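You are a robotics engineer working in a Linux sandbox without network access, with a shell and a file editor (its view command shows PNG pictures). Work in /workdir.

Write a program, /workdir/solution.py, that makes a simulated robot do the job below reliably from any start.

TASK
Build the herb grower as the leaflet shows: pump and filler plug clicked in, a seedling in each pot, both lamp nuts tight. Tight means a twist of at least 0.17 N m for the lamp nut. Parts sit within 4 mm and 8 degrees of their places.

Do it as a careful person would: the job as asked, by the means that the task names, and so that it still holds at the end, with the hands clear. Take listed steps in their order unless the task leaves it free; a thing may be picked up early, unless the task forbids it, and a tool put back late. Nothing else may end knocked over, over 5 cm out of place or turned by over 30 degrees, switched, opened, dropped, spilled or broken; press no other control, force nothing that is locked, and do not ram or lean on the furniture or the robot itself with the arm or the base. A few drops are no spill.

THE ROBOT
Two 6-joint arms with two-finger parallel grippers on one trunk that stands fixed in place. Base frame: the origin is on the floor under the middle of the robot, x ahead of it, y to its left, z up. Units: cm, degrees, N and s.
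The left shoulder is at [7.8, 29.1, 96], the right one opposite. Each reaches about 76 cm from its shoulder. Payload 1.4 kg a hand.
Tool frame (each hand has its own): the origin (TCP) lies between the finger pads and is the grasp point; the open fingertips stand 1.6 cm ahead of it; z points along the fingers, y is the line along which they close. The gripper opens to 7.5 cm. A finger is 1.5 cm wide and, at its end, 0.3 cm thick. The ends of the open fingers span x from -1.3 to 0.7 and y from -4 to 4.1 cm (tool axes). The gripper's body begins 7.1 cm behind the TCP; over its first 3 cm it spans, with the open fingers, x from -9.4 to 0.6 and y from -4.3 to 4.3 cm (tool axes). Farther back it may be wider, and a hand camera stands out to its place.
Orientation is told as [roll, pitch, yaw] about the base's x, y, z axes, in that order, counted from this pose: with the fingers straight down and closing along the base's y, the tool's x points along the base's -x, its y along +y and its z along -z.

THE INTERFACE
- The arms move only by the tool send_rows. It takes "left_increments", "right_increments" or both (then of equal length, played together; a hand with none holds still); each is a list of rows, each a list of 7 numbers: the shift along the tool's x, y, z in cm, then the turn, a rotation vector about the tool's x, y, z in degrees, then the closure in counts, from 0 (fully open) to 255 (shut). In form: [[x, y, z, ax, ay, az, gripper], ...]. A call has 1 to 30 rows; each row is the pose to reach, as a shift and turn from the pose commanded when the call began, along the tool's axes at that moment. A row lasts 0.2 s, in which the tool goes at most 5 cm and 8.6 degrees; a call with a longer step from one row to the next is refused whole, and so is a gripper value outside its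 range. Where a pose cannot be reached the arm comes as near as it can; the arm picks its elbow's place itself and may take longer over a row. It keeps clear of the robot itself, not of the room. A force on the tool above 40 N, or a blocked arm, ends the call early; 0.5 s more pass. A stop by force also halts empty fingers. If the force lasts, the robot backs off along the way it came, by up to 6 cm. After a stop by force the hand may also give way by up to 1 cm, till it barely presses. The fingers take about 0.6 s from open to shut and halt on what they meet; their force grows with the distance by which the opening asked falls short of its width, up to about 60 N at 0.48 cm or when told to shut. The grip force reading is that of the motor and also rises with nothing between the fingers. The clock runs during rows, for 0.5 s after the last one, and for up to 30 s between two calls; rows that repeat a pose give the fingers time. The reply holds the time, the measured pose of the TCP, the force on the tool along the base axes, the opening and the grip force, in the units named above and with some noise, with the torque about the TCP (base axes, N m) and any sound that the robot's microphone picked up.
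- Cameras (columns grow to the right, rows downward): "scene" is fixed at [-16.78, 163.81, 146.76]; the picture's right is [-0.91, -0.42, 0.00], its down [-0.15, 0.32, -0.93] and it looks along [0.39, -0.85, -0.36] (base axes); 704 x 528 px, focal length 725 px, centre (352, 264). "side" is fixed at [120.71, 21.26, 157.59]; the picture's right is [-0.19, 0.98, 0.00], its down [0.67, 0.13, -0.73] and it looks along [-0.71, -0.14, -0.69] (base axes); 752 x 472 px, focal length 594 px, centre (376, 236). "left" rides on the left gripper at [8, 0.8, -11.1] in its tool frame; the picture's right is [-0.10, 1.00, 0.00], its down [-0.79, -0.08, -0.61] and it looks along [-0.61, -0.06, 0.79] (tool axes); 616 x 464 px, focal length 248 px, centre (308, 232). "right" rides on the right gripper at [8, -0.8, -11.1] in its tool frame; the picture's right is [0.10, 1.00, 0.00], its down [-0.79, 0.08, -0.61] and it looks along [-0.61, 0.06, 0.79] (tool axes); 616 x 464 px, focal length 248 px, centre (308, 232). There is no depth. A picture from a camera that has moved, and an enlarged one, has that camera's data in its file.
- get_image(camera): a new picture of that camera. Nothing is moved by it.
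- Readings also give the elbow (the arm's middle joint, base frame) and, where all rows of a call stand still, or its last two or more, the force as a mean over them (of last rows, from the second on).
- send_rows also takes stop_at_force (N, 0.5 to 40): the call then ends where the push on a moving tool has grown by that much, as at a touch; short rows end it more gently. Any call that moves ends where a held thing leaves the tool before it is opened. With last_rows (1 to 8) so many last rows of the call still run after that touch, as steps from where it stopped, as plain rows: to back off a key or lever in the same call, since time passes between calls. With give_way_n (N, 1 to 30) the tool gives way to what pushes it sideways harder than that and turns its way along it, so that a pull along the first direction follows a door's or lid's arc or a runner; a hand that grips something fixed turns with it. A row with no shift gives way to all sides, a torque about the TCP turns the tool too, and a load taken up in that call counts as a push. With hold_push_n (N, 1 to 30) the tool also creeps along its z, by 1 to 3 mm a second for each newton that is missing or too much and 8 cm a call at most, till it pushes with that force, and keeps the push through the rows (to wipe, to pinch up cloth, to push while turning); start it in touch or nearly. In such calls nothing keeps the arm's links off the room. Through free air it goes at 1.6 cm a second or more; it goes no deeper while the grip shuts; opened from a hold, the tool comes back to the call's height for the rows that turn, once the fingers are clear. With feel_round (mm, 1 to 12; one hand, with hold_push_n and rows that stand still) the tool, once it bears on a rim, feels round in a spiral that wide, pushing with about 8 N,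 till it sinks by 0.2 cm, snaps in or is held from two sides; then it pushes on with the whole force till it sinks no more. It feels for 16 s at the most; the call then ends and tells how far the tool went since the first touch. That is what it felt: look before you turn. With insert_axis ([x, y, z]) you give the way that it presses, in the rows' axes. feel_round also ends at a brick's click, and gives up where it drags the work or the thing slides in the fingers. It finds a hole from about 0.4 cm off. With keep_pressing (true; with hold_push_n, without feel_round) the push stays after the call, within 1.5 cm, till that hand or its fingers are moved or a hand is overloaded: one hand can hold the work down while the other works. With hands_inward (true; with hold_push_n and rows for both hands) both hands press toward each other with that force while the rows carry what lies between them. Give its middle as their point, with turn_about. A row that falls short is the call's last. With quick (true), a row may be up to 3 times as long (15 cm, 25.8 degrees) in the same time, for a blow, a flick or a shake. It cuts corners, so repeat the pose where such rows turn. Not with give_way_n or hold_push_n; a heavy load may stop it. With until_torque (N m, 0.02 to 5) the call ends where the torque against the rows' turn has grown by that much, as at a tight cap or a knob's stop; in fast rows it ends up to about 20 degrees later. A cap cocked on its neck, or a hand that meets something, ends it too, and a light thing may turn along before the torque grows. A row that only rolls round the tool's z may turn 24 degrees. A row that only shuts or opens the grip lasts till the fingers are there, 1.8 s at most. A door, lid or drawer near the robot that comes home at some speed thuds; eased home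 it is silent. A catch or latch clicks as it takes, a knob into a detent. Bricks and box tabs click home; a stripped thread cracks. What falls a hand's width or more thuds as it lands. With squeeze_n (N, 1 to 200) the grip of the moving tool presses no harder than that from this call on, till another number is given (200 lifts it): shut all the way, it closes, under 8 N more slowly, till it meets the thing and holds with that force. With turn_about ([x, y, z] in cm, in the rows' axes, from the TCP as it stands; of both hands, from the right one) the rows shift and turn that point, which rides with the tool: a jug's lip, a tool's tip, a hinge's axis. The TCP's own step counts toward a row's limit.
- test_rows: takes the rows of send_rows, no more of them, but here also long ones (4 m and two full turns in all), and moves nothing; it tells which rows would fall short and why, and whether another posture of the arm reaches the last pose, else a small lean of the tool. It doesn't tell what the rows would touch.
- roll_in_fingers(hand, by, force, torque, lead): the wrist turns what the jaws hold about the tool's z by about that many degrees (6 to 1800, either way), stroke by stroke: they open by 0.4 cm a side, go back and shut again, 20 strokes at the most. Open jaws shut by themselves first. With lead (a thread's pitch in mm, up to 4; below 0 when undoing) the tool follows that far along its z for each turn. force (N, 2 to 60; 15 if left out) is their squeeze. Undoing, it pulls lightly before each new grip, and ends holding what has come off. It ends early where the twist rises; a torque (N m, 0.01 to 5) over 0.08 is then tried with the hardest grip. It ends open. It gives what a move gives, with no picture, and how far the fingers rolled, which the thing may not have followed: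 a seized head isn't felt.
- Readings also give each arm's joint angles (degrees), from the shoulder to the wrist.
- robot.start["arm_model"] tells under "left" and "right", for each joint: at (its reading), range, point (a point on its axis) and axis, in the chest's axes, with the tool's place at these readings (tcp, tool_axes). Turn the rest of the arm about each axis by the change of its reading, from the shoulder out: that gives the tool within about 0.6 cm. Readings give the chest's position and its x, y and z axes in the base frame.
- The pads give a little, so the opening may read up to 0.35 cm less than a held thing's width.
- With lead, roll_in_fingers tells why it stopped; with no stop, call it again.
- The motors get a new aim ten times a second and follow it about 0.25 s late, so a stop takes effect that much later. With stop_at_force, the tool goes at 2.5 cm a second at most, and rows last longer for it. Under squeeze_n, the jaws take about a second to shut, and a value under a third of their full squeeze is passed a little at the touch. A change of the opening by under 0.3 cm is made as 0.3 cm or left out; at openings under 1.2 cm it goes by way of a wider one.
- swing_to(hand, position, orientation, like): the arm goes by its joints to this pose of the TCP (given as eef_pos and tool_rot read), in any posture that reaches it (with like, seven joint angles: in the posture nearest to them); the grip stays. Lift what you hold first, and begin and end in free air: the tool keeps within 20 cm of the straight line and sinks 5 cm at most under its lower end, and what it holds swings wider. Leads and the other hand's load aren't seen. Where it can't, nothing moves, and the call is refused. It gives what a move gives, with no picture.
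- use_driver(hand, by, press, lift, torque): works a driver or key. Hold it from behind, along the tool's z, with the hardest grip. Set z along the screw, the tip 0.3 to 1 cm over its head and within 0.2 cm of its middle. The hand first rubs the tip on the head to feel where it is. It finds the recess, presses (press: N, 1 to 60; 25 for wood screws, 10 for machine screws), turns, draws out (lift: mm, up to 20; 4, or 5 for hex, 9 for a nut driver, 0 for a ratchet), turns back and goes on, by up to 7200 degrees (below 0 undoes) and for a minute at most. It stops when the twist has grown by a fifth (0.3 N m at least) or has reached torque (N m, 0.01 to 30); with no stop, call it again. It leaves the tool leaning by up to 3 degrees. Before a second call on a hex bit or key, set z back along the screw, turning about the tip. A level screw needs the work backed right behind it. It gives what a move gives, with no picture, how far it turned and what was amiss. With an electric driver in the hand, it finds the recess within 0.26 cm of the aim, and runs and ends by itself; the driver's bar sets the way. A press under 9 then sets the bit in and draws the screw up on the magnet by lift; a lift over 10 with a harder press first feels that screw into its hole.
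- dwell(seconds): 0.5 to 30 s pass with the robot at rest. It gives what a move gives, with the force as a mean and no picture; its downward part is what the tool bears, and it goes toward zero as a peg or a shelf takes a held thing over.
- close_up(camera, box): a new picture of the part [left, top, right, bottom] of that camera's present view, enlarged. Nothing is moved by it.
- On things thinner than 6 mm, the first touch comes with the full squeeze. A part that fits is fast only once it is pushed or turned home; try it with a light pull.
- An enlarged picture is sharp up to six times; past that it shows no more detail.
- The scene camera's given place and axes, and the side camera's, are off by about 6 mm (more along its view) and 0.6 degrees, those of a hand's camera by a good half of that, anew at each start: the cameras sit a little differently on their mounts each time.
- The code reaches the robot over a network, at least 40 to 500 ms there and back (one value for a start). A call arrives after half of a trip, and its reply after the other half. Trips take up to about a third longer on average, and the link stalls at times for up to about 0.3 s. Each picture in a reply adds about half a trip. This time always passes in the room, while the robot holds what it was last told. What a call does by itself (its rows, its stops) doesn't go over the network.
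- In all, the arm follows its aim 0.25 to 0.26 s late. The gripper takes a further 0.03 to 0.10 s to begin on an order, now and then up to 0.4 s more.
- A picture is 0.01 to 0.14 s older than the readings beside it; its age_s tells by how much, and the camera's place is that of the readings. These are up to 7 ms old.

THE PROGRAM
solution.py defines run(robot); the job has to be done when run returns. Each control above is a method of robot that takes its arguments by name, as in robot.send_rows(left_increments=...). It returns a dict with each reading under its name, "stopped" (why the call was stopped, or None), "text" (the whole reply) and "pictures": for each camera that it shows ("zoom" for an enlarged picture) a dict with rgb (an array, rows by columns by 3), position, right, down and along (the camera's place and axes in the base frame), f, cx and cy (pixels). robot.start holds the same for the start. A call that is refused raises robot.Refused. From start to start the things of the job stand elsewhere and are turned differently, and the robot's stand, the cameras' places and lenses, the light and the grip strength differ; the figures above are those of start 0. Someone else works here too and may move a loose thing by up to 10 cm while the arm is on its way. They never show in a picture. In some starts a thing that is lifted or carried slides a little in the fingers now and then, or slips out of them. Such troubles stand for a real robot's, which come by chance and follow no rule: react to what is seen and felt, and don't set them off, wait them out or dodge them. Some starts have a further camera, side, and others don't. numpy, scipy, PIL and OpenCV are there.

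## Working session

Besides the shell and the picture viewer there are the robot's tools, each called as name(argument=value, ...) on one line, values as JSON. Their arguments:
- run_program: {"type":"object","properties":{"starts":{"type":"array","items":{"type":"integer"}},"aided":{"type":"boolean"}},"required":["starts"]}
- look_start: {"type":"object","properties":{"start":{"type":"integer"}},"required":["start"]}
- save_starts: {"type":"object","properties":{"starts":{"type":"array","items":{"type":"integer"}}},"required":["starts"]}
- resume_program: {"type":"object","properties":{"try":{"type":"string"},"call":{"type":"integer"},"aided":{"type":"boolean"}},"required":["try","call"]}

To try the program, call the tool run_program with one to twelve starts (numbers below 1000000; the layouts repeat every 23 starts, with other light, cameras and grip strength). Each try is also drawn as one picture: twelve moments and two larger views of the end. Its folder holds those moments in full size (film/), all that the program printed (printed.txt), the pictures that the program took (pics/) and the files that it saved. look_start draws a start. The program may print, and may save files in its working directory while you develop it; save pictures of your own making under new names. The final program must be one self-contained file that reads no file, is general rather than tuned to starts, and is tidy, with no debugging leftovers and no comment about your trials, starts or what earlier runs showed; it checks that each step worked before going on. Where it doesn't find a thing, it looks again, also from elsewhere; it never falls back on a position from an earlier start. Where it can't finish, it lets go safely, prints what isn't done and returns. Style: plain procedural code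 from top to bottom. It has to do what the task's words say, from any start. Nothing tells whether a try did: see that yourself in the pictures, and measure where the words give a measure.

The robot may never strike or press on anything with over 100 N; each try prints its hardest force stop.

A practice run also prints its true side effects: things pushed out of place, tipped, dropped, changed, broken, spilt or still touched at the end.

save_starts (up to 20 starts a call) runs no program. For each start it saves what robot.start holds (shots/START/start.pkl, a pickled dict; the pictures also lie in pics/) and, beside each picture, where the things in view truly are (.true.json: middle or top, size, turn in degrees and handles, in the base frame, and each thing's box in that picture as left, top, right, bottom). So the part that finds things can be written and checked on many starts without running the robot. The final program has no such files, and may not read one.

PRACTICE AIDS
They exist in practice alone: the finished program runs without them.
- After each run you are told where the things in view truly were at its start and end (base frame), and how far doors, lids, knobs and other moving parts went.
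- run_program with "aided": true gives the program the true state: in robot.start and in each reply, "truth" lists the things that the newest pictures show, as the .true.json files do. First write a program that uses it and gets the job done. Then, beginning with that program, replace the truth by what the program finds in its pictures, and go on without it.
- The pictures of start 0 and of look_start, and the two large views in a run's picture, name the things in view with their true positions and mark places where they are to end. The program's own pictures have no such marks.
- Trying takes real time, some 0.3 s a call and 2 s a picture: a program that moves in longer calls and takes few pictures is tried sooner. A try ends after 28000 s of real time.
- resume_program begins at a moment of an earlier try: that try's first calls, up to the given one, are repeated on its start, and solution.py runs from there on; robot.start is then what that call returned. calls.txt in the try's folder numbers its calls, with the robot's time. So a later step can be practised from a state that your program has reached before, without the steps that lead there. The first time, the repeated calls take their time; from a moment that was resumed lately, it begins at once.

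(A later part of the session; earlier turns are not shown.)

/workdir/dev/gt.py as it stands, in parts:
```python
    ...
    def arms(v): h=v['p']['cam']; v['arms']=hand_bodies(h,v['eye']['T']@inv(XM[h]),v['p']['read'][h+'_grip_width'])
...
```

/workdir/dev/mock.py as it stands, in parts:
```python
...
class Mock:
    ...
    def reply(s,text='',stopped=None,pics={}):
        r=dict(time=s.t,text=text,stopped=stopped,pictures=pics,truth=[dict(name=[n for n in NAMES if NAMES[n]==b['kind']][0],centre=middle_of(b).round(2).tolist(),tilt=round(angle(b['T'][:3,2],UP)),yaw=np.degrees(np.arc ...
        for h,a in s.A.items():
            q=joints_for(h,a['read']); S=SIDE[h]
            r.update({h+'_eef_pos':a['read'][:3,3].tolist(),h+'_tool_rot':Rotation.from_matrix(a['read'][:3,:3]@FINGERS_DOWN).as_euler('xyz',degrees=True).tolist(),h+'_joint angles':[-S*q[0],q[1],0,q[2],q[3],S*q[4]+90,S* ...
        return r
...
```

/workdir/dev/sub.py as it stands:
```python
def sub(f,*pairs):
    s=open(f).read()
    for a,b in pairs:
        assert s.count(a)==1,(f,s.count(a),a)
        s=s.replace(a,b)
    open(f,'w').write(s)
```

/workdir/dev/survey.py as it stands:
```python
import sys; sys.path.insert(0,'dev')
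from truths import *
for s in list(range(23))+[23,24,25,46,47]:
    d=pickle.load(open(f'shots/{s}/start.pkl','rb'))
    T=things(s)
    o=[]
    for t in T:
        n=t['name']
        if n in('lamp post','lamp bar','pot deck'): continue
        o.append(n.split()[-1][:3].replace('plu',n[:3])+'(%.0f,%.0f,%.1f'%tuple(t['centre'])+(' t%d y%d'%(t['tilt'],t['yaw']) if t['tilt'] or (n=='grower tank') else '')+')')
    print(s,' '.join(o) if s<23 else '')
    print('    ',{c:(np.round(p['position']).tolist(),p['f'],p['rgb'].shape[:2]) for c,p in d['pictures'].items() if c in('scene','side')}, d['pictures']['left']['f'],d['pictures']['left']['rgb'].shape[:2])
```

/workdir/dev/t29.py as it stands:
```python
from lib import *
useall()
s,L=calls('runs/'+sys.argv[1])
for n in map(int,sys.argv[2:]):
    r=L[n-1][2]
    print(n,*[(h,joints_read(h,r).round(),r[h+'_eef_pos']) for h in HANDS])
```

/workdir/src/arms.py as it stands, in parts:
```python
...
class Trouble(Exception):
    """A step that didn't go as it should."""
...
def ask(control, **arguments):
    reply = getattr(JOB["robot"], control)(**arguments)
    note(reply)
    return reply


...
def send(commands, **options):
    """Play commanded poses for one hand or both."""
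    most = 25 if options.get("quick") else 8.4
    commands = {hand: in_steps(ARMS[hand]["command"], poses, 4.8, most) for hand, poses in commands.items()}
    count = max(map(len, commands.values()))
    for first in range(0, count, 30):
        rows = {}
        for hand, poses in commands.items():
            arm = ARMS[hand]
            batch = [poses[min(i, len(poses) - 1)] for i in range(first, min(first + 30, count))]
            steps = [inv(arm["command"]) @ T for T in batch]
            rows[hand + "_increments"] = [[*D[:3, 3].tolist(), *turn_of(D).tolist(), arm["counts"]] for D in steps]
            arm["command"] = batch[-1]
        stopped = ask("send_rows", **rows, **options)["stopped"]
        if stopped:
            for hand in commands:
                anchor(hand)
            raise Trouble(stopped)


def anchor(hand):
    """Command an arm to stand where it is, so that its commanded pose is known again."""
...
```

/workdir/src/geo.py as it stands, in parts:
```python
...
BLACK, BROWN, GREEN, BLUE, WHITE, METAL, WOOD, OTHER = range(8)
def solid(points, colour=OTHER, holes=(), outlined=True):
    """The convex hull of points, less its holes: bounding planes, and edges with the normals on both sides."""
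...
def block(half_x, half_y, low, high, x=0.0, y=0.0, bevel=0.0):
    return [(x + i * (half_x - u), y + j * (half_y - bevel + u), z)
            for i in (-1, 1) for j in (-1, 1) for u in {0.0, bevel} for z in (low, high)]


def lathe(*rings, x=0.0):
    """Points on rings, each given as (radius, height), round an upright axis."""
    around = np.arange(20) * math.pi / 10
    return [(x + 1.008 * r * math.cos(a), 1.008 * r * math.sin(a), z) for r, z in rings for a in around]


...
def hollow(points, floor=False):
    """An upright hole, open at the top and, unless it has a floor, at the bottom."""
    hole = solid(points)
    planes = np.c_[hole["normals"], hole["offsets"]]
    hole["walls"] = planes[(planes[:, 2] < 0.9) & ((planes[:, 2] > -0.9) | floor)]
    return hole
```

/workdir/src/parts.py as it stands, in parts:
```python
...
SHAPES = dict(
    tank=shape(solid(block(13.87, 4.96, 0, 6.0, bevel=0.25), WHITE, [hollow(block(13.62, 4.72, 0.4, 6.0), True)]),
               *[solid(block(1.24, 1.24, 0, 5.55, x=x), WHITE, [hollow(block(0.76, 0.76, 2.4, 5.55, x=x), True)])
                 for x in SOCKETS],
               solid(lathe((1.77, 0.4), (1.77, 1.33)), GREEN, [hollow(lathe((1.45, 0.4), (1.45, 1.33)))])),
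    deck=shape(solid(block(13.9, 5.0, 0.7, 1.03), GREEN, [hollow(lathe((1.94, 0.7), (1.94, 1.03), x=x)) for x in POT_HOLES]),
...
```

```bash
cd /workdir && cat src/plan.py
```

```text
# ---------------------------------------------------------------- keeping clear of things

CHANCE = np.random.default_rng(0)


def world_of(bodies, other_arm):
    return dict(bodies=bodies, skin=np.vstack([apply(body["T"], body["shape"]["skin"]) for body in bodies]), other=other_arm)


def world_for(hand, *but):
    """What an arm has to keep clear of: the scene and the other arm, less its own load and some bodies."""
    bodies = [body for body in JOB["scene"] if all(body is not other for other in (ARMS[hand]["load"], *but))]
    return world_of(bodies, robot_bodies(other_of(hand)))


def other_of(hand):
    return HANDS[hand == "left"]


def carried_by(hand):
    return ARMS[hand]["load"] and (ARMS[hand]["load"], ARMS[hand]["grasp"])


def room_of(movers, world, most=2.5):
    """The least distance from some bodies to a world, told up to `most`."""
    points = np.vstack([apply(body["T"], body["shape"]["skin"]) for body in movers])
    near = world["skin"][np.all((world["skin"] > points.min(0) - most) & (world["skin"] < points.max(0) + most), axis=1)]
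    least = clearances(points, world["bodies"], most).min()
    return min(least, clearances(near, movers, most).min()) if len(near) and least > 0 else least


def room_at(hand, q, width, world, carried=None, most=2.5):
    """How clear of a world an arm is, with a body and its place in the tool's frame if it carries one.

    The fingers, whose shape and place are known best, may come nearer than the rest."""
    arm = arm_bodies(hand, q, width)
    load = [dict(carried[0], T=arm[0]["T"] @ carried[1])] if carried else []
    least = most
    for movers, grace in ((arm[:1] + load, 0), (arm[1:3], JOB["grace"]), (arm[5:], -0.5), (arm[4:5], -0.5)):
        least = min(least, room_of(movers, world, least - grace) + grace)
        if least < 0.4:
            return least
    points = np.vstack([apply(body["T"], body["shape"]["skin"][::3]) for body in arm + load])
    return clearances(points, world["other"], least + 5).min() - 5


def raised(q, by):
    return np.clip(q + [0, -by, 0, 0.7 * by, 0, 0], np.minimum(q, JOINT_LOW + 8), np.maximum(q, JOINT_HIGH - 8))


def route(hand, goal, width):
    """A clear path of joint angles from where an arm is to a goal, where its fingers are to have a width, or None.

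    Branches are grown from both ends till they meet."""
    arm, world = ARMS[hand], world_for(hand)
    ends, widths = [arm["true"], goal], [arm["width"], width]
    places = np.array([chain(hand, q)[0][:3, 3] for q in ends])
    rooms = np.array([room_at(hand, *end, world, carried_by(hand)) for end in zip(ends, widths)])

    def clear(q):
        distances = np.linalg.norm(places - chain(hand, q)[0][:3, 3], axis=1)
        needed = min(2.0, *(np.minimum(rooms, 0.7 * rooms) - 0.1 + 0.15 * distances))
        return room_at(hand, q, widths[distances.argmin()], world, carried_by(hand)) > needed

    def free(a, b):
        return all(map(clear, CHANCE.permutation(by_joints(hand, a, b, 1.5, 5))))
    trees = [[[end]] for end in ends]
    for count in range(1, 700):
        tree, other = trees[count % 2], trees[1 - count % 2]
        if count < 8:
            branch = [tree[0][0], raised(tree[0][0], (0, 6, 14, 26)[count // 2])]
        else:
            stem, spread = tree[CHANCE.integers(len(tree), size=2).max()], CHANCE.uniform(2, 14)
            q = raised(stem[-1], spread) + CHANCE.normal(0, spread, 6) * [0.6, 0.6, 1, 1, 1.5, 2]
            branch = stem + [np.clip(q, np.minimum(stem[-1], JOINT_LOW + 12), np.maximum(stem[-1], JOINT_HIGH - 12))]
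        if free(*branch[-2:]):
            tree.append(branch)
            for rest in sorted(other, key=lambda rest: np.linalg.norm(rest[-1] - branch[-1]))[:4]:
                if free(branch[-1], rest[-1]):
                    return shortened(hand, (branch + rest[::-1])[::1 - 2 * (count % 2)], free)
    return None


def shortened(hand, stops, free):
    """The path through some joint angles, leaving out those that it can freely do without."""
    path = []
    while len(stops) > 1:
        skip = next(i for i in range(len(stops) - 1, 0, -1) if i == 1 or free(stops[0], stops[i]))
        path, stops = path + by_joints(hand, stops[0], stops[skip]) + [stops[skip]], stops[skip:]
    return path


def path_through(hand, poses):
    path = [reach(hand, T, 0.5) for T in poses]
    if any(q is None for q in path):
        raise Trouble("a pose is out of the %s arm's reach" % hand)
    return path


def strain(q):
    """A cost for joints that are near the ends of their ranges, endless beyond them."""
    spare = leeway(q)
    return np.where(spare.min(-1) > 3, (ramp(spare, np.array([10, 10, 30, 15, 15, 15]), 0) ** 2).sum(-1) * 4, np.inf)


def viewpoints(hand, point, distance, toward):
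    """Joint angles from which a hand's camera has a free view of a point, from as near a direction as may be."""
    arm, world = ARMS[hand], world_for(hand)
    turns = np.array([tool_turn(*angles) for angles in
                      itertools.product(range(-180, 180, 15), range(-40, 61, 10), (-30, -15, 0, 15, 30))])
    poses = np.tile(np.eye(4), (len(turns), 1, 1))
    sight = turns @ unit([-0.3, 0, 1])
    poses[:, :3, :3], poses[:, :3, 3] = turns, point - distance * sight - turns @ arm["mount"][:3, 3]
    q = joints_for(hand, poses)
    cost = strain(q) + 8 * sight @ unit(toward) + np.abs(np.nan_to_num(q) - arm["true"]).max(1) / 150
    for i in np.argsort(cost)[:min(150, np.isfinite(cost).sum())]:
        free = cast(point - distance * sight[i], sight[i:i + 1], world["bodies"] + world["other"])[0][0] > distance - 3.5
        if free and reach(hand, poses[i]) is not None and room_at(hand, q[i], arm["width"], world, carried_by(hand)) > 2:
            yield q[i]


def go(hand, goal, width=None):
    """Take an arm to some joint angles by a clear way. The fingers are given any new width half way there, in free air."""
    path = route(hand, goal, width or ARMS[hand]["width"])
    if path is None:
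        dump_route(hand, goal)  # DEV
        raise Trouble("no clear way for the %s arm" % hand)
    if width:
        half = len(path) // 2
        follow(hand, path[:half])
        path, ARMS[hand]["counts"] = path[half:], counts_for(width)
    travel(hand, path)


def travel(hand, path):
    """Follow a path through free air, after which the tool has to stand near its command."""
    arm = ARMS[hand]
    arm["lead"] = np.zeros(6)
    follow(hand, path)
    if max(np.divide(gap(arm["command"], arm["read"]), (0.7, 2))) > 1:
        say('resync', gap(arm["command"], arm["read"]))  # DEV
        anchor(hand)


def park(hand):
    """Take an arm up and to its own side."""
    if abs(ARMS[hand]["true"] - parked(hand)).max() > 5:
        go(hand, parked(hand))


def parked(hand):
    return ARMS[hand].get("post", np.array([35 * SIDE[hand], -15, 100, 60, 0, 0]))


def face_tank(hand):
    """Choose the wrist angles with which a parked arm watches the tank."""
    def cost(q):
        C = chain(hand, q)[0] @ ARMS[hand]["mount"]
        return angle(C[:3, :3] @ [0, -0.5, 1], middle_of(*of_kind("tank")) + 8 * UP - C[:3, 3]) + 0.3 * abs(q[4]) + 0.1 * abs(q[3] - 60)
    wrists = itertools.product(range(0, 81, 8), range(-64, 65, 8), range(-100, 101, 10))
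    ARMS[hand]["post"] = min((np.r_[parked(hand)[:3], wrist] for wrist in wrists), key=cost)


def nearer_hand(point):
    return HANDS[int(point[1] < 0)]


def aim(hand, point, distance, toward=UP):
    """Bring a hand's camera to where it sees a point. Tells whether that could be done."""
    for q in itertools.islice(viewpoints(hand, point, distance, toward), 3):
        path = route(hand, q, ARMS[hand]["width"])
        if path:
            travel(hand, path)
            return True
    return False


# ---------------------------------------------------------------- choosing grasps and the way to a seat

# For each part: its width where it is gripped, the squeeze, the turn about its axis that changes nothing, the depth to
# which it goes into its seat, and the grips: place along its length, height of the fingertips on it and a cost.
WIDTHS = dict(pump=2.78, deck=2.98, plug=2.9, pot=4.58, seedling=2.98, post=1.38, bar=3.8, nut=2.36)
SQUEEZES = dict(pump=200, deck=200, plug=200, pot=10, seedling=1, post=200, bar=200, nut=200)
SYMMETRY = dict(pump=15, deck=180, plug=15, pot=15, seedling=15, post=90, bar=180, nut=15)
DEPTHS = dict(pump=0.6, deck=0.7, plug=0.6, pot=3.2, seedling=4.0, post=3.15, bar=2.2, nut=0.9)
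GRIPS = dict(pump=((0, 1.35, 0),), deck=((0, 1.3, 0),), plug=((0, 1.05, 0),), pot=((0, 3.1, 0),), seedling=((0, 3.7, 0),),
             post=((0, 12.5, 0), (0, 10, 0), (0, 7, 1), (0, 3.5, 2)), nut=((0, 0.2, 0), (-0.45, 0.2, 5), (0.45, 0.2, 5)),
             bar=tuple((x, 0.2, x * x / 12) for x in (0, -3, 3, -6, 6, -9, 9, -13, 13)))
FALLS = dict(pot=0.5, seedling=1.25)
TOPS = dict(pump=3.95, plug=1.8)
PAD = 0.9
TIP = np.array([(-0.7, 0, 0.65), (0.4, 0, 0.65), (0.7, 0, -0.1), (-1.25, 0, -0.1)])


def grasps_of(kind):
    """Tool poses in a part's frame that hold it, and their costs."""
    headings = range(0, 180, 15) if kind == "deck" else (0,)
    tilts = range(-60, 61, 5) if kind in ("deck", "bar") else range(-135, 136, 5)
    grasps, costs = [], []
    for (x, tips, cost), heading, tilt in itertools.product(GRIPS[kind], headings, tilts):
        R = tool_turn(heading, tilt)
        if kind == "post":
            x = np.sign(tilt) * (0.42 - (np.sign(tilt) * TIP @ R[0]).max())
        grasps.append(pose([x, 0, tips - (TIP @ R[2]).min()], R) @ pose([0, 0, -PAD]))
        costs.append(cost)
    return np.array(grasps), np.array(costs)


def spins_of(kind):
    return np.array([pose(R=turn([0, 0, a])) for a in range(0, 360, SYMMETRY[kind])])


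def awkwardness(hand, tools):
    """A cost for tool poses that are strained, tilted or far off; endless where out of reach or in the table."""
    lowest = np.min([tools[..., 2, :] @ np.r_[corner, 1] for corner in PALM_CORNERS], axis=0)
    far = ramp(np.linalg.norm(tools[..., :2, 3] - ARM_BASE[hand][:2], axis=-1), 45, 80)
    return np.where(lowest > JOB["table"] + 0.5, strain(joints_for(hand, tools)) + 5 * far + 3 * (1 + tools[..., 2, 2]), np.inf)


def over(hand, T, rise):
    """The tool pose from which to come down on a pose: straight above it, or drawn in where that is out of reach."""
    inward = unit((ARM_BASE[hand] - T[:3, 3]) * [1, 1, 0])
    poses = (shifted(T, rise * (UP + slant * inward)) for slant in (0, 0.15, 0.3))
    return next((above for above in poses if reach(hand, above) is not None), None)


def hover(hand, T, rise, width=None):
    """Bring a hand over a pose, by a clear way."""
    above = over(hand, T, rise)
    if above is None:
        raise Trouble("a pose is out of the %s arm's reach" % hand)
    go(hand, joints_for(hand, above), width)


def crowding(hand, T, rise, width, world):
    """A cost for how near the hand comes to things on its way down to a pose; endless where it can't get there."""
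    above = over(hand, T, rise)
    rooms = []
    for share in (0, 1, 0.15, 0.35, 0.55, 0.78):
        q = None if above is None else reach(hand, between(T, above, share), 2)
        rooms.append(0 if q is None else room_at(hand, q, width, world, most=1.3 + (share == 1)))
        if rooms[-1] < 0.5 + 0.3 * (share == 1):
            return np.inf
    return 6 * (1.3 - min(rooms[1:])) + 2 * (1.3 - rooms[0]) + 3 * (2.3 - rooms[1])


def free_rests(body, count=200):
    """Poses in which a part could be put down for a while, on the mat or the table, well clear of edges and all else."""
    kind, mat = body["kind"], of_kind("mat")[0]
    rests = []
    tilts = [tilt for tilt in RESTS[kind] if tilt not in (45, 180)]
    for _ in range(60 * count):
        place = apply(mat["T"], CHANCE.uniform(-1, 1, 3) * [58, 22, 0] + JOB["table"] * UP)
        floor = "mat" if clearances(place[None], [mat])[0] < 0 else "table"
        T = resting(kind, *place[:2], JOB[floor], CHANCE.choice(tilts + tilts[-1:]), CHANCE.uniform(0, 360))["T"]
        points = apply(T, body["shape"]["skin"])
        rim = cv2.convexHull(np.float32([apply(one["T"], one["shape"]["points"])[:, :2] for one in of_kind(floor)]))
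        if all(cv2.pointPolygonTest(rim, point[:2], True) > (1 if floor == "mat" else 4) for point in points[::3]) and \
                clearances(points, [one for one in JOB["scene"] if one is not body and one["kind"] not in ("table", floor)], 1.6).min() > 1.5:
            rests.append(T)
            if len(rests) == count:
                break
    return rests


def plan_moves(body, seat, rests, start=None):
    """The cheapest way to get a part to its seat, by way of any of the rests, as (hand, tool pose, next rest) for the
    first move, with the cost of them all. The next rest is None if it goes straight there. Gives None if there is no way."""
    kind = body["kind"]
    grasps, costs = grasps_of(kind)
    stations = np.array([body["T"] if start is None else start, shifted(seat, FALLS.get(kind, 0) * UP)] + rests)
    tools = stations[:, None, None] @ spins_of(kind) @ grasps[:, None]
    table = np.stack([awkwardness(hand, tools) for hand in HANDS], 1) + costs[:, None]
    for h, hand in enumerate(HANDS):
        table[1, h] += 10 * JOB["tries"][hand] + 30 * ramp(leeway(joints_for(hand, tools[1]))[..., 2], 24, 8)
    if kind == "nut" and seat[2, 3] > JOB["table"] + 10:
        table[1, :, grasps[:, 2, :3] @ tool_turn(0, 45)[2] < 0.99] = np.inf
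    tools = np.broadcast_to(tools[:, None], (*table.shape, 4, 4))
    checked, feared, worlds = np.zeros(table.shape, bool), 0, {}
    for count in range(3000):
        if count % 20 == 0:
            feared += 0.5
            table[~checked] += 0.5
            best = table.min(3).reshape(len(stations), -1)
        totals, trail = np.r_[0, np.full(len(stations) - 1, np.inf)], []
        for _ in range(4):
            holding = totals[:, None] + best
            arriving = holding.min(0) + best + 12
            totals = arriving.min(1)
            trail.append((totals[1], holding.argmin(0), arriving.argmin(1)))
        moves = int(np.argmin([total for total, _, _ in trail]))
        if np.isinf(trail[moves][0]):
            return None
        used, station = [], 1
        for _, sources, holds in trail[moves::-1]:
            used += [(station, holds[station]), (sources[holds[station]], holds[station])]
            station = used[-1][0]
        entries = [(n, *divmod(hold, len(grasps))) for n, hold in used]
        entries = [(*entry, table[entry].argmin()) for entry in entries]
        doubtful = sorted(entry for entry in entries if not checked[entry])
        if not doubtful:
            if start is None and rests: print('   plan',kind,round(trail[moves][0],1),checked.sum(),*['\n      %s %s %s tilt %d th %d c%.1f %s'%(HANDS[e[1]][0],e[0],stations[e[0]][:3,3],angle(stations[e[0]][:3,2],UP),np.degrees(np.arctan2(-grasps[e[2]][2,0],-grasps[e[2]][2,2])),table[e],joints_for(HANDS[e[1]],tools[e]).round()) for e in entries[::-1]])  # DEV
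            return HANDS[entries[-1][1]], tools[entries[-1]], stations[entries[-2][0]] if moves else None, trail[moves][0]
        n, h, k, _ = entry = doubtful[0]
        if (n, h) not in worlds:
            worlds[n, h] = world_with(HANDS[h], body, stations[n])
        table[entry] += crowding(HANDS[h], tools[entry], rise_of(kind, n == 1), opening_for(kind, n == 1), worlds[n, h]) - feared
        checked[entry], best[n, h * len(grasps) + k] = True, table[n, h, k].min()
    return None


def rise_of(kind, seated):
    return (6.5 if kind == "pump" else DEPTHS[kind] + 2) if seated else 5


def opening_for(kind, seated):
    return WIDTHS[kind] + (0.8 if seated else 1.5)


def world_with(hand, body, T):
    """The world as it would be with a part elsewhere and the other arm parked."""
    bodies = [dict(other, T=T) if other is body else other for other in JOB["scene"]]
    return world_of(bodies, arm_bodies(other_of(hand), parked(other_of(hand)), 7.5))
```

```bash
cd /workdir && cat tmp/pre1.py; cat dev/t35.py; OMP_NUM_THREADS=1 python dev/t35.py 050 | grep -v -E "joints allow|False taken|times; it has" | cut -c1-400 | head -30
```

```text
SHAPES['tank']=shape(solid(block(13.87, 4.96, 0, 6.0, bevel=0.25), WHITE, [hollow(block(13.62, 4.72, 0.7, 6.0), True)]),
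               *[solid(block(1.24, 1.24, 0, 5.55, x=x), WHITE, [hollow(block(0.76, 0.76, 2.4, 5.55, x=x), True)])
                 for x in SOCKETS],
               solid(lathe((1.77, 0.7), (1.77, 1.33)), GREEN, [hollow(lathe((1.45, 0.7), (1.45, 1.33)))]), solid(lathe((1.45, 0.7), (1.45, 0.72)), OTHER, (), False))
import sys,glob,pickle,re,collections
for pat in sys.argv[1:]:
  for d in sorted(glob.glob('/workdir/runs/%s_*'%pat)):
    try: f=open(d+'/calls.pkl','rb')
    except: continue
    calls=[]
    try:
        c=pickle.load(f)
        calls=c if isinstance(c,list) else [c]
        while True: calls.append(pickle.load(f))
    except EOFError: pass
    for i,c in enumerate(calls):
        r=[x for x in c if isinstance(x,dict) and 'text' in x]
        if not r: continue
        r=r[0]
        for l in r['text'].split('\n'):
            if not re.match(r'(time|left_|right_|chest|heard|$)',l) and 'picture' not in l:
                print(d[-12:],i,c[0],r.get('stopped') is not None,l[:200])
/050_start22 329 send_rows True stopped in row 1 (right hand): the held thing left the tool; the commanded pose is now the measured one
/050_start22 376 send_rows True stopped in row 1 (right hand): the held thing left the tool; the commanded pose is now the measured one
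/050_start22 492 send_rows True stopped in row 6 (right hand): the held thing left the tool; the commanded pose is now the measured one
/050_start25 372 send_rows True stopped in row 1 (right hand): the held thing left the tool; the commanded pose is now the measured one
/050_start29 302 send_rows True stopped in row 1 (left hand): the held thing left the tool; the commanded pose is now the measured one
/050_start29 354 send_rows True stopped in row 1 (right hand): the held thing left the tool; the commanded pose is now the measured one
/050_start36 308 send_rows True stopped in row 1 (left hand): the held thing left the tool; the commanded pose is now the measured one
/050_start38 401 send_rows True stopped in row 1 (right hand): the held thing left the tool; the commanded pose is now the measured one
/050_start39 254 send_rows True stopped in row 6 (left hand): the held thing left the tool; the commanded pose is now the measured one
/050_start39 383 send_rows True stopped in row 1 (left hand): the held thing left the tool; the commanded pose is now the measured one
/050_start40 88 send_rows True stopped in row 6 (left hand): the held thing left the tool; the commanded pose is now the measured one
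/050_start40 402 send_rows True stopped in row 1 (right hand): the held thing left the tool; the commanded pose is now the measured one
/050_start40 689 send_rows True stopped in row 10 (left hand): the held thing left the tool; the commanded pose is now the measured one
/050_start41 312 send_rows True stopped in row 1 (left hand): the held thing left the tool; the commanded pose is now the measured one
/050_start41 382 send_rows True stopped in row 1 (right hand): the held thing left the tool; the commanded pose is now the measured one
/050_start41 712 send_rows False right hand out of reach, approached as far as the arm can: row 1 (row 1: the arm can't take that pose from this posture; short by 0.0 cm and 3.0 degrees)
/050_start41 713 send_rows False right hand out of reach, approached as far as the arm can: row 3 (row 3: joint 4 at its end (1 is at the shoulder); short by 0.5 cm and 7.0 degrees)
/050_start41 782 send_rows True stopped in row 10 (right hand): the held thing left the tool; the commanded pose is now the measured one
/050_start44 311 send_rows True stopped in row 1 (left hand): the held thing left the tool; the commanded pose is now the measured one
```

```bash
cd /workdir && cat src/kin.py src/survey.py; cat dev/wrap.py
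```

```text
import contextlib
import itertools
import math
import cv2
import numpy as np
from scipy import ndimage, sparse
from scipy.linalg import block_diag
from scipy.sparse.csgraph import connected_components
from scipy.spatial import ConvexHull, KDTree
from scipy.spatial.transform import Rotation

# ---------------------------------------------------------------- poses

UP = np.array([0.0, 0.0, 1.0])


def unit(v):
    v = np.asarray(v, float)
    return v / (np.linalg.norm(v, axis=-1, keepdims=True) + 1e-12)


def turn(vector):
    """Rotation matrix of a rotation vector in degrees."""
    return cv2.Rodrigues(np.radians(np.asarray(vector, float)))[0]


def turn_of(R):
    """Rotation vector, in degrees, of a rotation matrix."""
    return Rotation.from_matrix(R[:3, :3]).as_rotvec(degrees=True)


def pose(p=(0, 0, 0), R=None):
    T = np.eye(4)
    T[:3, 3] = p
    if R is not None:
        T[:3, :3] = R
    return T


def inv(T):
    return pose(-T[:3, :3].T @ T[:3, 3], T[:3, :3].T)


def apply(T, points):
    return np.asarray(points, float) @ T[:3, :3].T + T[:3, 3]


def shifted(T, by):
    return pose(T[:3, 3] + np.asarray(by, float), T[:3, :3])


def about(point, vector):
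    """The motion that turns by a rotation vector about a point."""
    R = turn(vector)
    return pose(point - R @ point, R)


def between(A, B, s):
    return pose(A[:3, 3] * (1 - s) + B[:3, 3] * s, A[:3, :3] @ turn(s * turn_of(A[:3, :3].T @ B[:3, :3])))


def gap(A, B):
    """Distance and angle from one pose to another."""
    cosine = (np.sum(A[:3, :3] * B[:3, :3]) - 1) / 2
    return float(np.linalg.norm(A[:3, 3] - B[:3, 3])), math.degrees(math.acos(max(-1.0, min(1.0, cosine))))


def angle(a, b):
    return math.degrees(math.acos(max(-1.0, min(1.0, float(unit(a) @ unit(b))))))


# ---------------------------------------------------------------- the arms

HANDS = ("left", "right")
SIDE = {"left": 1.0, "right": -1.0}
ARM_BASE = {"left": np.array([6.0, 30.0, 96.0]), "right": np.array([6.0, -30.0, 96.0])}
SHOULDER_OUT, UPPER_ARM, FOREARM, ELBOW_ZERO, WRIST, HAND, CRANK = 2.0, 26.4, 25.224, 13.76, 7.4, 16.63, 4.4
JOINT_LOW = np.array([-140.0, -88.0, 18.0, -88.0, -88.0, -118.0])
JOINT_HIGH = np.array([140.0, 118.0, 175.0, 88.0, 88.0, 118.0])
FINGERS_DOWN = np.diag([-1.0, 1.0, -1.0])


def tool_turn(heading, tilt=0.0, lean=0.0):
    """Fingers down, then leant about the heading, tilted toward it, with the camera on the side away from it."""
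    return turn([0, 0, heading]) @ turn([lean, 0, 0]) @ turn([0, -tilt, 0]) @ FINGERS_DOWN


def joints_read(hand, reply):
    q = reply[hand + "_joint angles"]
    s = SIDE[hand]
    return np.array([-s * q[0], q[1], q[3], q[4], s * (q[5] - 90), s * q[6]])


def pose_read(hand, reply):
    R = Rotation.from_euler("xyz", reply[hand + "_tool_rot"], degrees=True).as_matrix() @ FINGERS_DOWN
    return pose(reply[hand + "_eef_pos"], R)


def chain(hand, q):
    """The tool's pose, and a point on each joint's axis with that axis."""
    a = np.radians(q)
    out = np.array([math.cos(a[0]), math.sin(a[0]), 0.0])
    across = np.array([-out[1], out[0], 0.0])
    slopes = (a[1], a[1] + a[2] - math.radians(ELBOW_ZERO), a[1] + a[2] + a[3])
    upper, fore, link = [out * math.sin(s) + UP * math.cos(s) for s in slopes]
    shoulder = ARM_BASE[hand] + SHOULDER_OUT * out
    elbow = shoulder + UPPER_ARM * upper
    wrist = elbow + FOREARM * fore
    knuckle = wrist + WRIST * link
    ahead = -out * math.cos(slopes[2]) + UP * math.sin(slopes[2])
    z = link * math.cos(a[4]) + across * math.sin(a[4])
    side = across * math.cos(a[4]) - link * math.sin(a[4])
    x = -ahead * math.cos(a[5]) - side * math.sin(a[5])
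    y = side * math.cos(a[5]) - ahead * math.sin(a[5])
    T = pose(knuckle + HAND * z + CRANK * x, np.array([x, y, z]).T)
    return T, np.array([ARM_BASE[hand], shoulder, elbow, wrist, knuckle, knuckle]), np.array([UP, across, across, across, ahead, -z])


def joints_for(hand, T):
    """Joint angles that give a tool pose, or each of many. They are not numbers where it is out of reach."""
    x, z = T[..., :3, 0].T, T[..., :3, 2].T
    k = (T[..., :3, 3] - ARM_BASE[hand]).T - HAND * z - CRANK * x
    azimuth = np.arctan2(k[1], k[0])
    c, s = np.cos(azimuth), np.sin(azimuth)
    slope = np.arctan2(z[0] * c + z[1] * s, z[2]) % (2 * math.pi)
    swing = np.arcsin((z[1] * c - z[0] * s) * 0.999999)
    r, h = np.hypot(k[0], k[1]) - SHOULDER_OUT - WRIST * np.sin(slope), k[2] - WRIST * np.cos(slope)
    cosine = (r * r + h * h - UPPER_ARM ** 2 - FOREARM ** 2) / (2 * UPPER_ARM * FOREARM)
    bend = np.arccos(np.where(np.abs(cosine) < 1, cosine, np.nan))
    lift = np.arctan2(r, h) - np.arctan2(FOREARM * np.sin(bend), UPPER_ARM + FOREARM * np.cos(bend))
    x_out, x_across = x[0] * c + x[1] * s, x[1] * c - x[0] * s
    x_ahead = -x_out * np.cos(slope) + x[2] * np.sin(slope)
    x_side = x_across * np.cos(swing) - (x_out * np.sin(slope) + x[2] * np.cos(slope)) * np.sin(swing)
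    elbow = bend + math.radians(ELBOW_ZERO)
    return np.degrees([azimuth, lift, elbow, slope - lift - elbow, swing, np.arctan2(-x_side, -x_ahead)]).T


def leeway(q):
    """How far each joint is from the nearer end of its range."""
    return np.nan_to_num(np.minimum(q - JOINT_LOW, JOINT_HIGH - q), nan=-99)


# ---------------------------------------------------------------- a first look round

# Poses of the left hand, high above any table: x, y, z, heading, tilt and lean. The right hand mirrors them.
SURVEY = ((46, 11, 93, 15, 60, -30), (37, 12, 93, 35, 20, -35), (40, 11, 95, 35, -10, -15), (51, 30, 93, 95, 15, -5),
          (45, 37, 94, 90, 60, -5), (30, 60, 95, 60, 45, 0), (20, 54, 95, 70, 0, 10), (23, 59, 102, 15, -5, 25),
          (27, 66, 107, -35, 0, 35), (35, 64, 94, -15, 30, -5), (39, 58, 92, -35, 60, 25), (32, 40, 92, -45, 50, -10),
          (52, 22, 93, -70, 65, 40), (54, 21, 109, -95, -15, 40), (48, 26, 98, -5, 25, 0))


def survey():
    """Views of the table and the room from many poses of both hands."""
    views = []
    for x, y, z, heading, tilt, lean in SURVEY:
        goals = {hand: joints_for(hand, pose([x, y * s, z], tool_turn(heading * s, tilt, lean * s))) for hand, s in SIDE.items()}
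        send({hand: commands_for(hand, by_joints(hand, ARMS[hand]["true"], q) + [q]) for hand, q in goals.items()})
        views += [take(hand) for hand in HANDS]
    return views

import pickle, time, sys, os, traceback
np.set_printoptions(precision=2, suppress=True, linewidth=200)
DEV = dict(log=[], n=0, t0=time.time())
def _strip(r):
    return {**{k: v for k, v in r.items() if k != 'arm_model'}, 'pictures': {c: {k: v for k, v in p.items() if k != 'rgb'} for c, p in r['pictures'].items()}}
class _Proxy:
    def __init__(s, robot): s.r = robot; s.start = robot.start; s.Refused = robot.Refused
    def __getattr__(s, name):
        def f(**kw):
            try: r = getattr(s.r, name)(**kw)
            except s.Refused as e:
                print('REFUSED', name, e); raise
            DEV['n'] += 1; pickle.dump((name, kw, _strip(r)), DEV['log']); DEV['log'].flush()
            if r.get('truth'): DEV['truth'] = r['truth']
            if r.get('stopped'): print('    STOP', r['stopped'])
            extra = [l for l in r['text'].split('\n') if not l.startswith(('stopped', 'time', 'left_', 'right_', 'chest', 'taken', 'left joints', 'right joints', 'truth'))]
            if any(extra) and name == 'send_rows': print('    #%d' % DEV['n'], ' | '.join(extra)[:260])
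            return r
        return f
def say(*a): print('[%d %.0fs]' % (DEV['n'], JOB['reply']['time']), *[round(float(x), 2) if isinstance(x, float) else x for x in a], flush=True)
def keep(tag=''):
    if not DEV.get('replay'): pickle.dump(({k: v for k, v in JOB.items() if k not in ('robot', 'reply', 'views')}, ARMS), open('state_%d.pkl' % DEV['n'], 'wb'))
    say('kept', tag)
def restore(robot, run, n):
    import glob
    J, A = pickle.load(open('/workdir/runs/%s/state_%d.pkl' % (run, n), 'rb'))
    JOB.clear(); JOB.update(J, robot=robot); ARMS.update(A); note(robot.start); DEV['n'] = n; JOB.setdefault('grace', 0.4); JOB.setdefault('tries', dict.fromkeys(HANDS, 0)); JOB['lost'] = {k: v for k, v in JOB['lost'].items() if isinstance(v, dict)}
    for b in of_kind(*COUNTS): b['shape'] = SHAPES[b['kind']]
    for l in JOB['lenses'].values(): l['gain'] = np.float32(l['gain'])
    for b in of_kind('tank', 'pump', 'plug', 'nut'):
        if b.get('done') or b['kind'] == 'tank': b['fast'] = True
    for a in ARMS.values(): a.setdefault('aim', a['T']); a.setdefault('lead', np.zeros(6))
def shot(views, lines, tag=''):
    ims = []
    for v in views:
        im = np.uint8(255 * np.clip((v['smooth'] * v['gain'])[..., ::-1] / 255, 0, 1) ** 0.7).copy()
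        for l in lines:
            if l['view'] is v:
                for q, g in zip(project(v, apply(l['body']['T'], l['local']))[0], l['off'] < 2): cv2.circle(im, (int(q[0] * 16), int(q[1] * 16)), 14, (255, 255, 0) if g else (0, 0, 255), -1, cv2.LINE_AA, 4)
        im = cv2.resize(im, (616, 464)); cv2.putText(im, '%d %s %s' % (DEV['n'], v['camera'], tag), (4, 20), 0, 0.7, (0, 255, 255), 2); ims.append(im)
    if ims: cv2.imwrite('f%04d.jpg' % DEV['n'], np.hstack(ims))
NAMES = {'grower tank': 'tank', 'pot deck': 'deck', 'grow pot': 'pot', 'seedling plug': 'seedling', 'lamp post': 'post', 'lamp bar': 'bar', 'water pump': 'pump', 'filler plug': 'plug', 'lamp nut': 'nut'}
def dump_route(hand, goal):
    pickle.dump(({k: v for k, v in JOB.items() if k not in ('robot', 'reply')}, ARMS, hand, goal), open('route_%d.pkl' % DEV['n'], 'wb'))
def resumed(robot):
    if 'RESUME' in globals(): restore(robot, *RESUME); globals().update(begin=lambda r: 0, get_to_know=lambda: 0)
def final_truth():
    if DEV.get('truth'):
        for c in HANDS:
            take(c)
            for t in DEV['truth']: DEV.setdefault('all', {})[t['name'], tuple(t['centre'])] = t
        T = [t for t in DEV['all'].values() if t['name'] == 'grower tank'][0]; F = inv(pose(np.array(T['centre']) - 3 * UP, turn(T['yaw'] * UP)))
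        print('FINAL', *['%s %s %s |' % (NAMES.get(t['name']), apply(F, t['centre']).round(1), t['tilt']) for k, t in sorted(DEV['all'].items())])
def truly(b, truth=None):
    c = middle_of(b); L = [t for t in truth or DEV.get('truth') or [] if NAMES.get(t['name']) == b['kind']]
    if not L: return ''
    t = min(L, key=lambda t: np.linalg.norm(c - t['centre']))
    return 'err %s tilt %.1f/%s' % (c - t['centre'], angle(b['T'][:3, 2], UP), t['tilt'])
_print = print
def print(*a, **k):
    k.pop('flush', 0)
    if 'out' not in DEV: DEV['out'] = open('log.txt', 'w')
    _print(*a, file=DEV['out'], flush=True, **k)
_run = run
def run(robot):
    DEV.update(log=open('calls.pkl', 'wb'), n=0, t0=time.time(), truth=robot.start.get('truth'))
    pickle.dump(robot.start, DEV['log'])
    try: _run(_Proxy(robot))
    except Exception: print(traceback.format_exc()); _print(traceback.format_exc()[-700:])
    finally:
        _print('real %.0f s, cpu %.0f s, %d MB' % (time.time() - DEV['t0'], time.process_time(), __import__('resource').getrusage(0).ru_maxrss / 1024))
```

```bash
cd /workdir && cp -r src tmp/src_bak7 && grep -n "OTHER\|METAL" src/geo.py src/hand.py | head; cd dev && python - <<'EOF'
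from sub import sub
sub('/workdir/src/parts.py',
 ('[hollow(block(13.62, 4.72, 0.4, 6.0), True)]','[hollow(block(13.62, 4.72, 0.7, 6.0), True)]'),
 ('''               solid(lathe((1.77, 0.4), (1.77, 1.33)), GREEN, [hollow(lathe((1.45, 0.4), (1.45, 1.33)))])),''',
  '''               solid(lathe((1.77, 0.7), (1.77, 1.33)), GREEN, [hollow(lathe((1.45, 0.7), (1.45, 1.33)))]),
               solid(lathe((1.45, 0.7), (1.45, 0.72)), OTHER, (), False)),'''))
sub('/workdir/src/arms.py',
 ('''        stopped = ask("send_rows", **rows, **options)["stopped"]
        if stopped:
            for hand in commands:
                anchor(hand)
            raise Trouble(stopped)
''','''        reply = ask("send_rows", **rows, **options)
        if reply["stopped"] or "out of reach" in reply["text"]:
            for hand in commands:
                anchor(hand)
            raise Trouble(reply["stopped"] or "an arm fell short of its aim")
'''))
EOF
cd /workdir; awk -F'[][ ]' '$2>=700 && $2<=725' runs/050_start41/log.txt | cut -c1-250; OMP_NUM_THREADS=1 python dev/t29.py 050_start41 711 712 713 714
```

```text
src/geo.py:5:BLACK, BROWN, GREEN, BLUE, WHITE, METAL, WOOD, OTHER = range(8)
src/geo.py:8:def solid(points, colour=OTHER, holes=(), outlined=True):
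src/geo.py:83:    depth, who, colour = np.full(len(rays), 1e4), np.full(len(rays), -1), np.full(len(rays), OTHER)
[700 1310s]   refit nut n345 m0.91 w0.91 err [  0.08 -30.53   0.44] tilt 0.9/0 | tank n0 m0.00 w0.00 err [-0.   -0.22  0.02] tilt 0.2/0 |
[700 1310s] seat nut [-0.05  0.01 -0.12] [ 0.67  0.47 -0.02]
[700 1310s] arc right 455 325 [ 0.77  0.   -0.64]
[704 1316s]   refit nut n291 m0.97 w0.99 err [  0.06 -30.52   0.46] tilt 0.3/0 |
[704 1316s] nut height [-0.08  0.04  0.55] centre [52.06 -2.82 94.26]
[707 1324s] turned 130 [ 0.02 -0.19 -0.12 -0.56  0.13 -0.39] [-3.  -4.   0.5] [-0.03 -0.02  0.07] 2.43
[709 1331s] turned 260 [ 0.07 -0.13  0.06 -0.68 -0.02 -0.38] [-3.8 -4.8  0.1] [ 0.03 -0.03  0.02] 2.35
[711 1337s] turned 390 [-0.03 -0.07 -0.07 -0.58  0.   -0.41] [-3.7 -3.3  0.6] [-0.02 -0.01  0.06] 2.41
[713 1342s] turned 520 [ 0.2  -0.85  0.22 -2.8   3.82  7.67] [-0.6 -2.4  3.3] [ 0.03 -0.11  0.  ] 2.48
[715 1349s] turned 650 [ 0.2  -0.72  0.09 -2.37  4.14  7.89] [-2.6 -3.4  3.6] [-0.08  0.03 -0.03] 2.4
[716 1350s]    fingers 3.77 0.1 [-0.18 -0.92  2.01]
[718 1350s]   refit nut n257 m0.92 w0.86 err [  0.06 -30.5    0.19] tilt 0.3/0 |
[718 1350s] nut height [-0.03  0.01  0.33] centre [52.06 -2.8  94.08]
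[721 1358s] turned 780 [ 0.2  -0.61 -0.15 -2.33  4.22  7.9 ] [-2.5 -4.6  3.3] [ 0.02 -0.01  0.01] 2.47
[723 1365s] turned 910 [ 0.14 -0.52 -0.29 -2.78  4.12  8.06] [-0.9 -2.4  3.5] [-0.18  0.09  0.09] 2.4
[725 1373s] turned 1040 [ 0.21 -0.51  0.61 -1.63  3.55  8.03] [-1.5 -3.2  0.5] [ 0.07 -0.12  0.01] 2.47
711 ('left', array([ 34., -13.,  99.,  80., -48.,  -5.]), [29.54, 31.49, 110.0]) ('right', array([ 43.,  50.,  44.,  68., -48., -70.]), [50.93, -1.23, 96.69])
712 ('left', array([ 34., -13.,  99.,  80., -48.,  -5.]), [29.54, 31.49, 110.0]) ('right', array([ 43.,  50.,  43.,  68., -48., -69.]), [50.9, -1.26, 96.74])
713 ('left', array([ 34., -13.,  99.,  80., -48.,  -5.]), [29.54, 31.49, 110.0]) ('right', array([ 44.,  62.,  20.,  83., -51., -82.]), [51.82, -0.51, 96.6])
714 ('left', array([ 34., -13.,  99.,  80., -48.,  -5.]), [29.54, 31.49, 110.0]) ('right', array([21., 36., 72., 37., 46., 55.]), [52.24, -2.41, 96.2])
```

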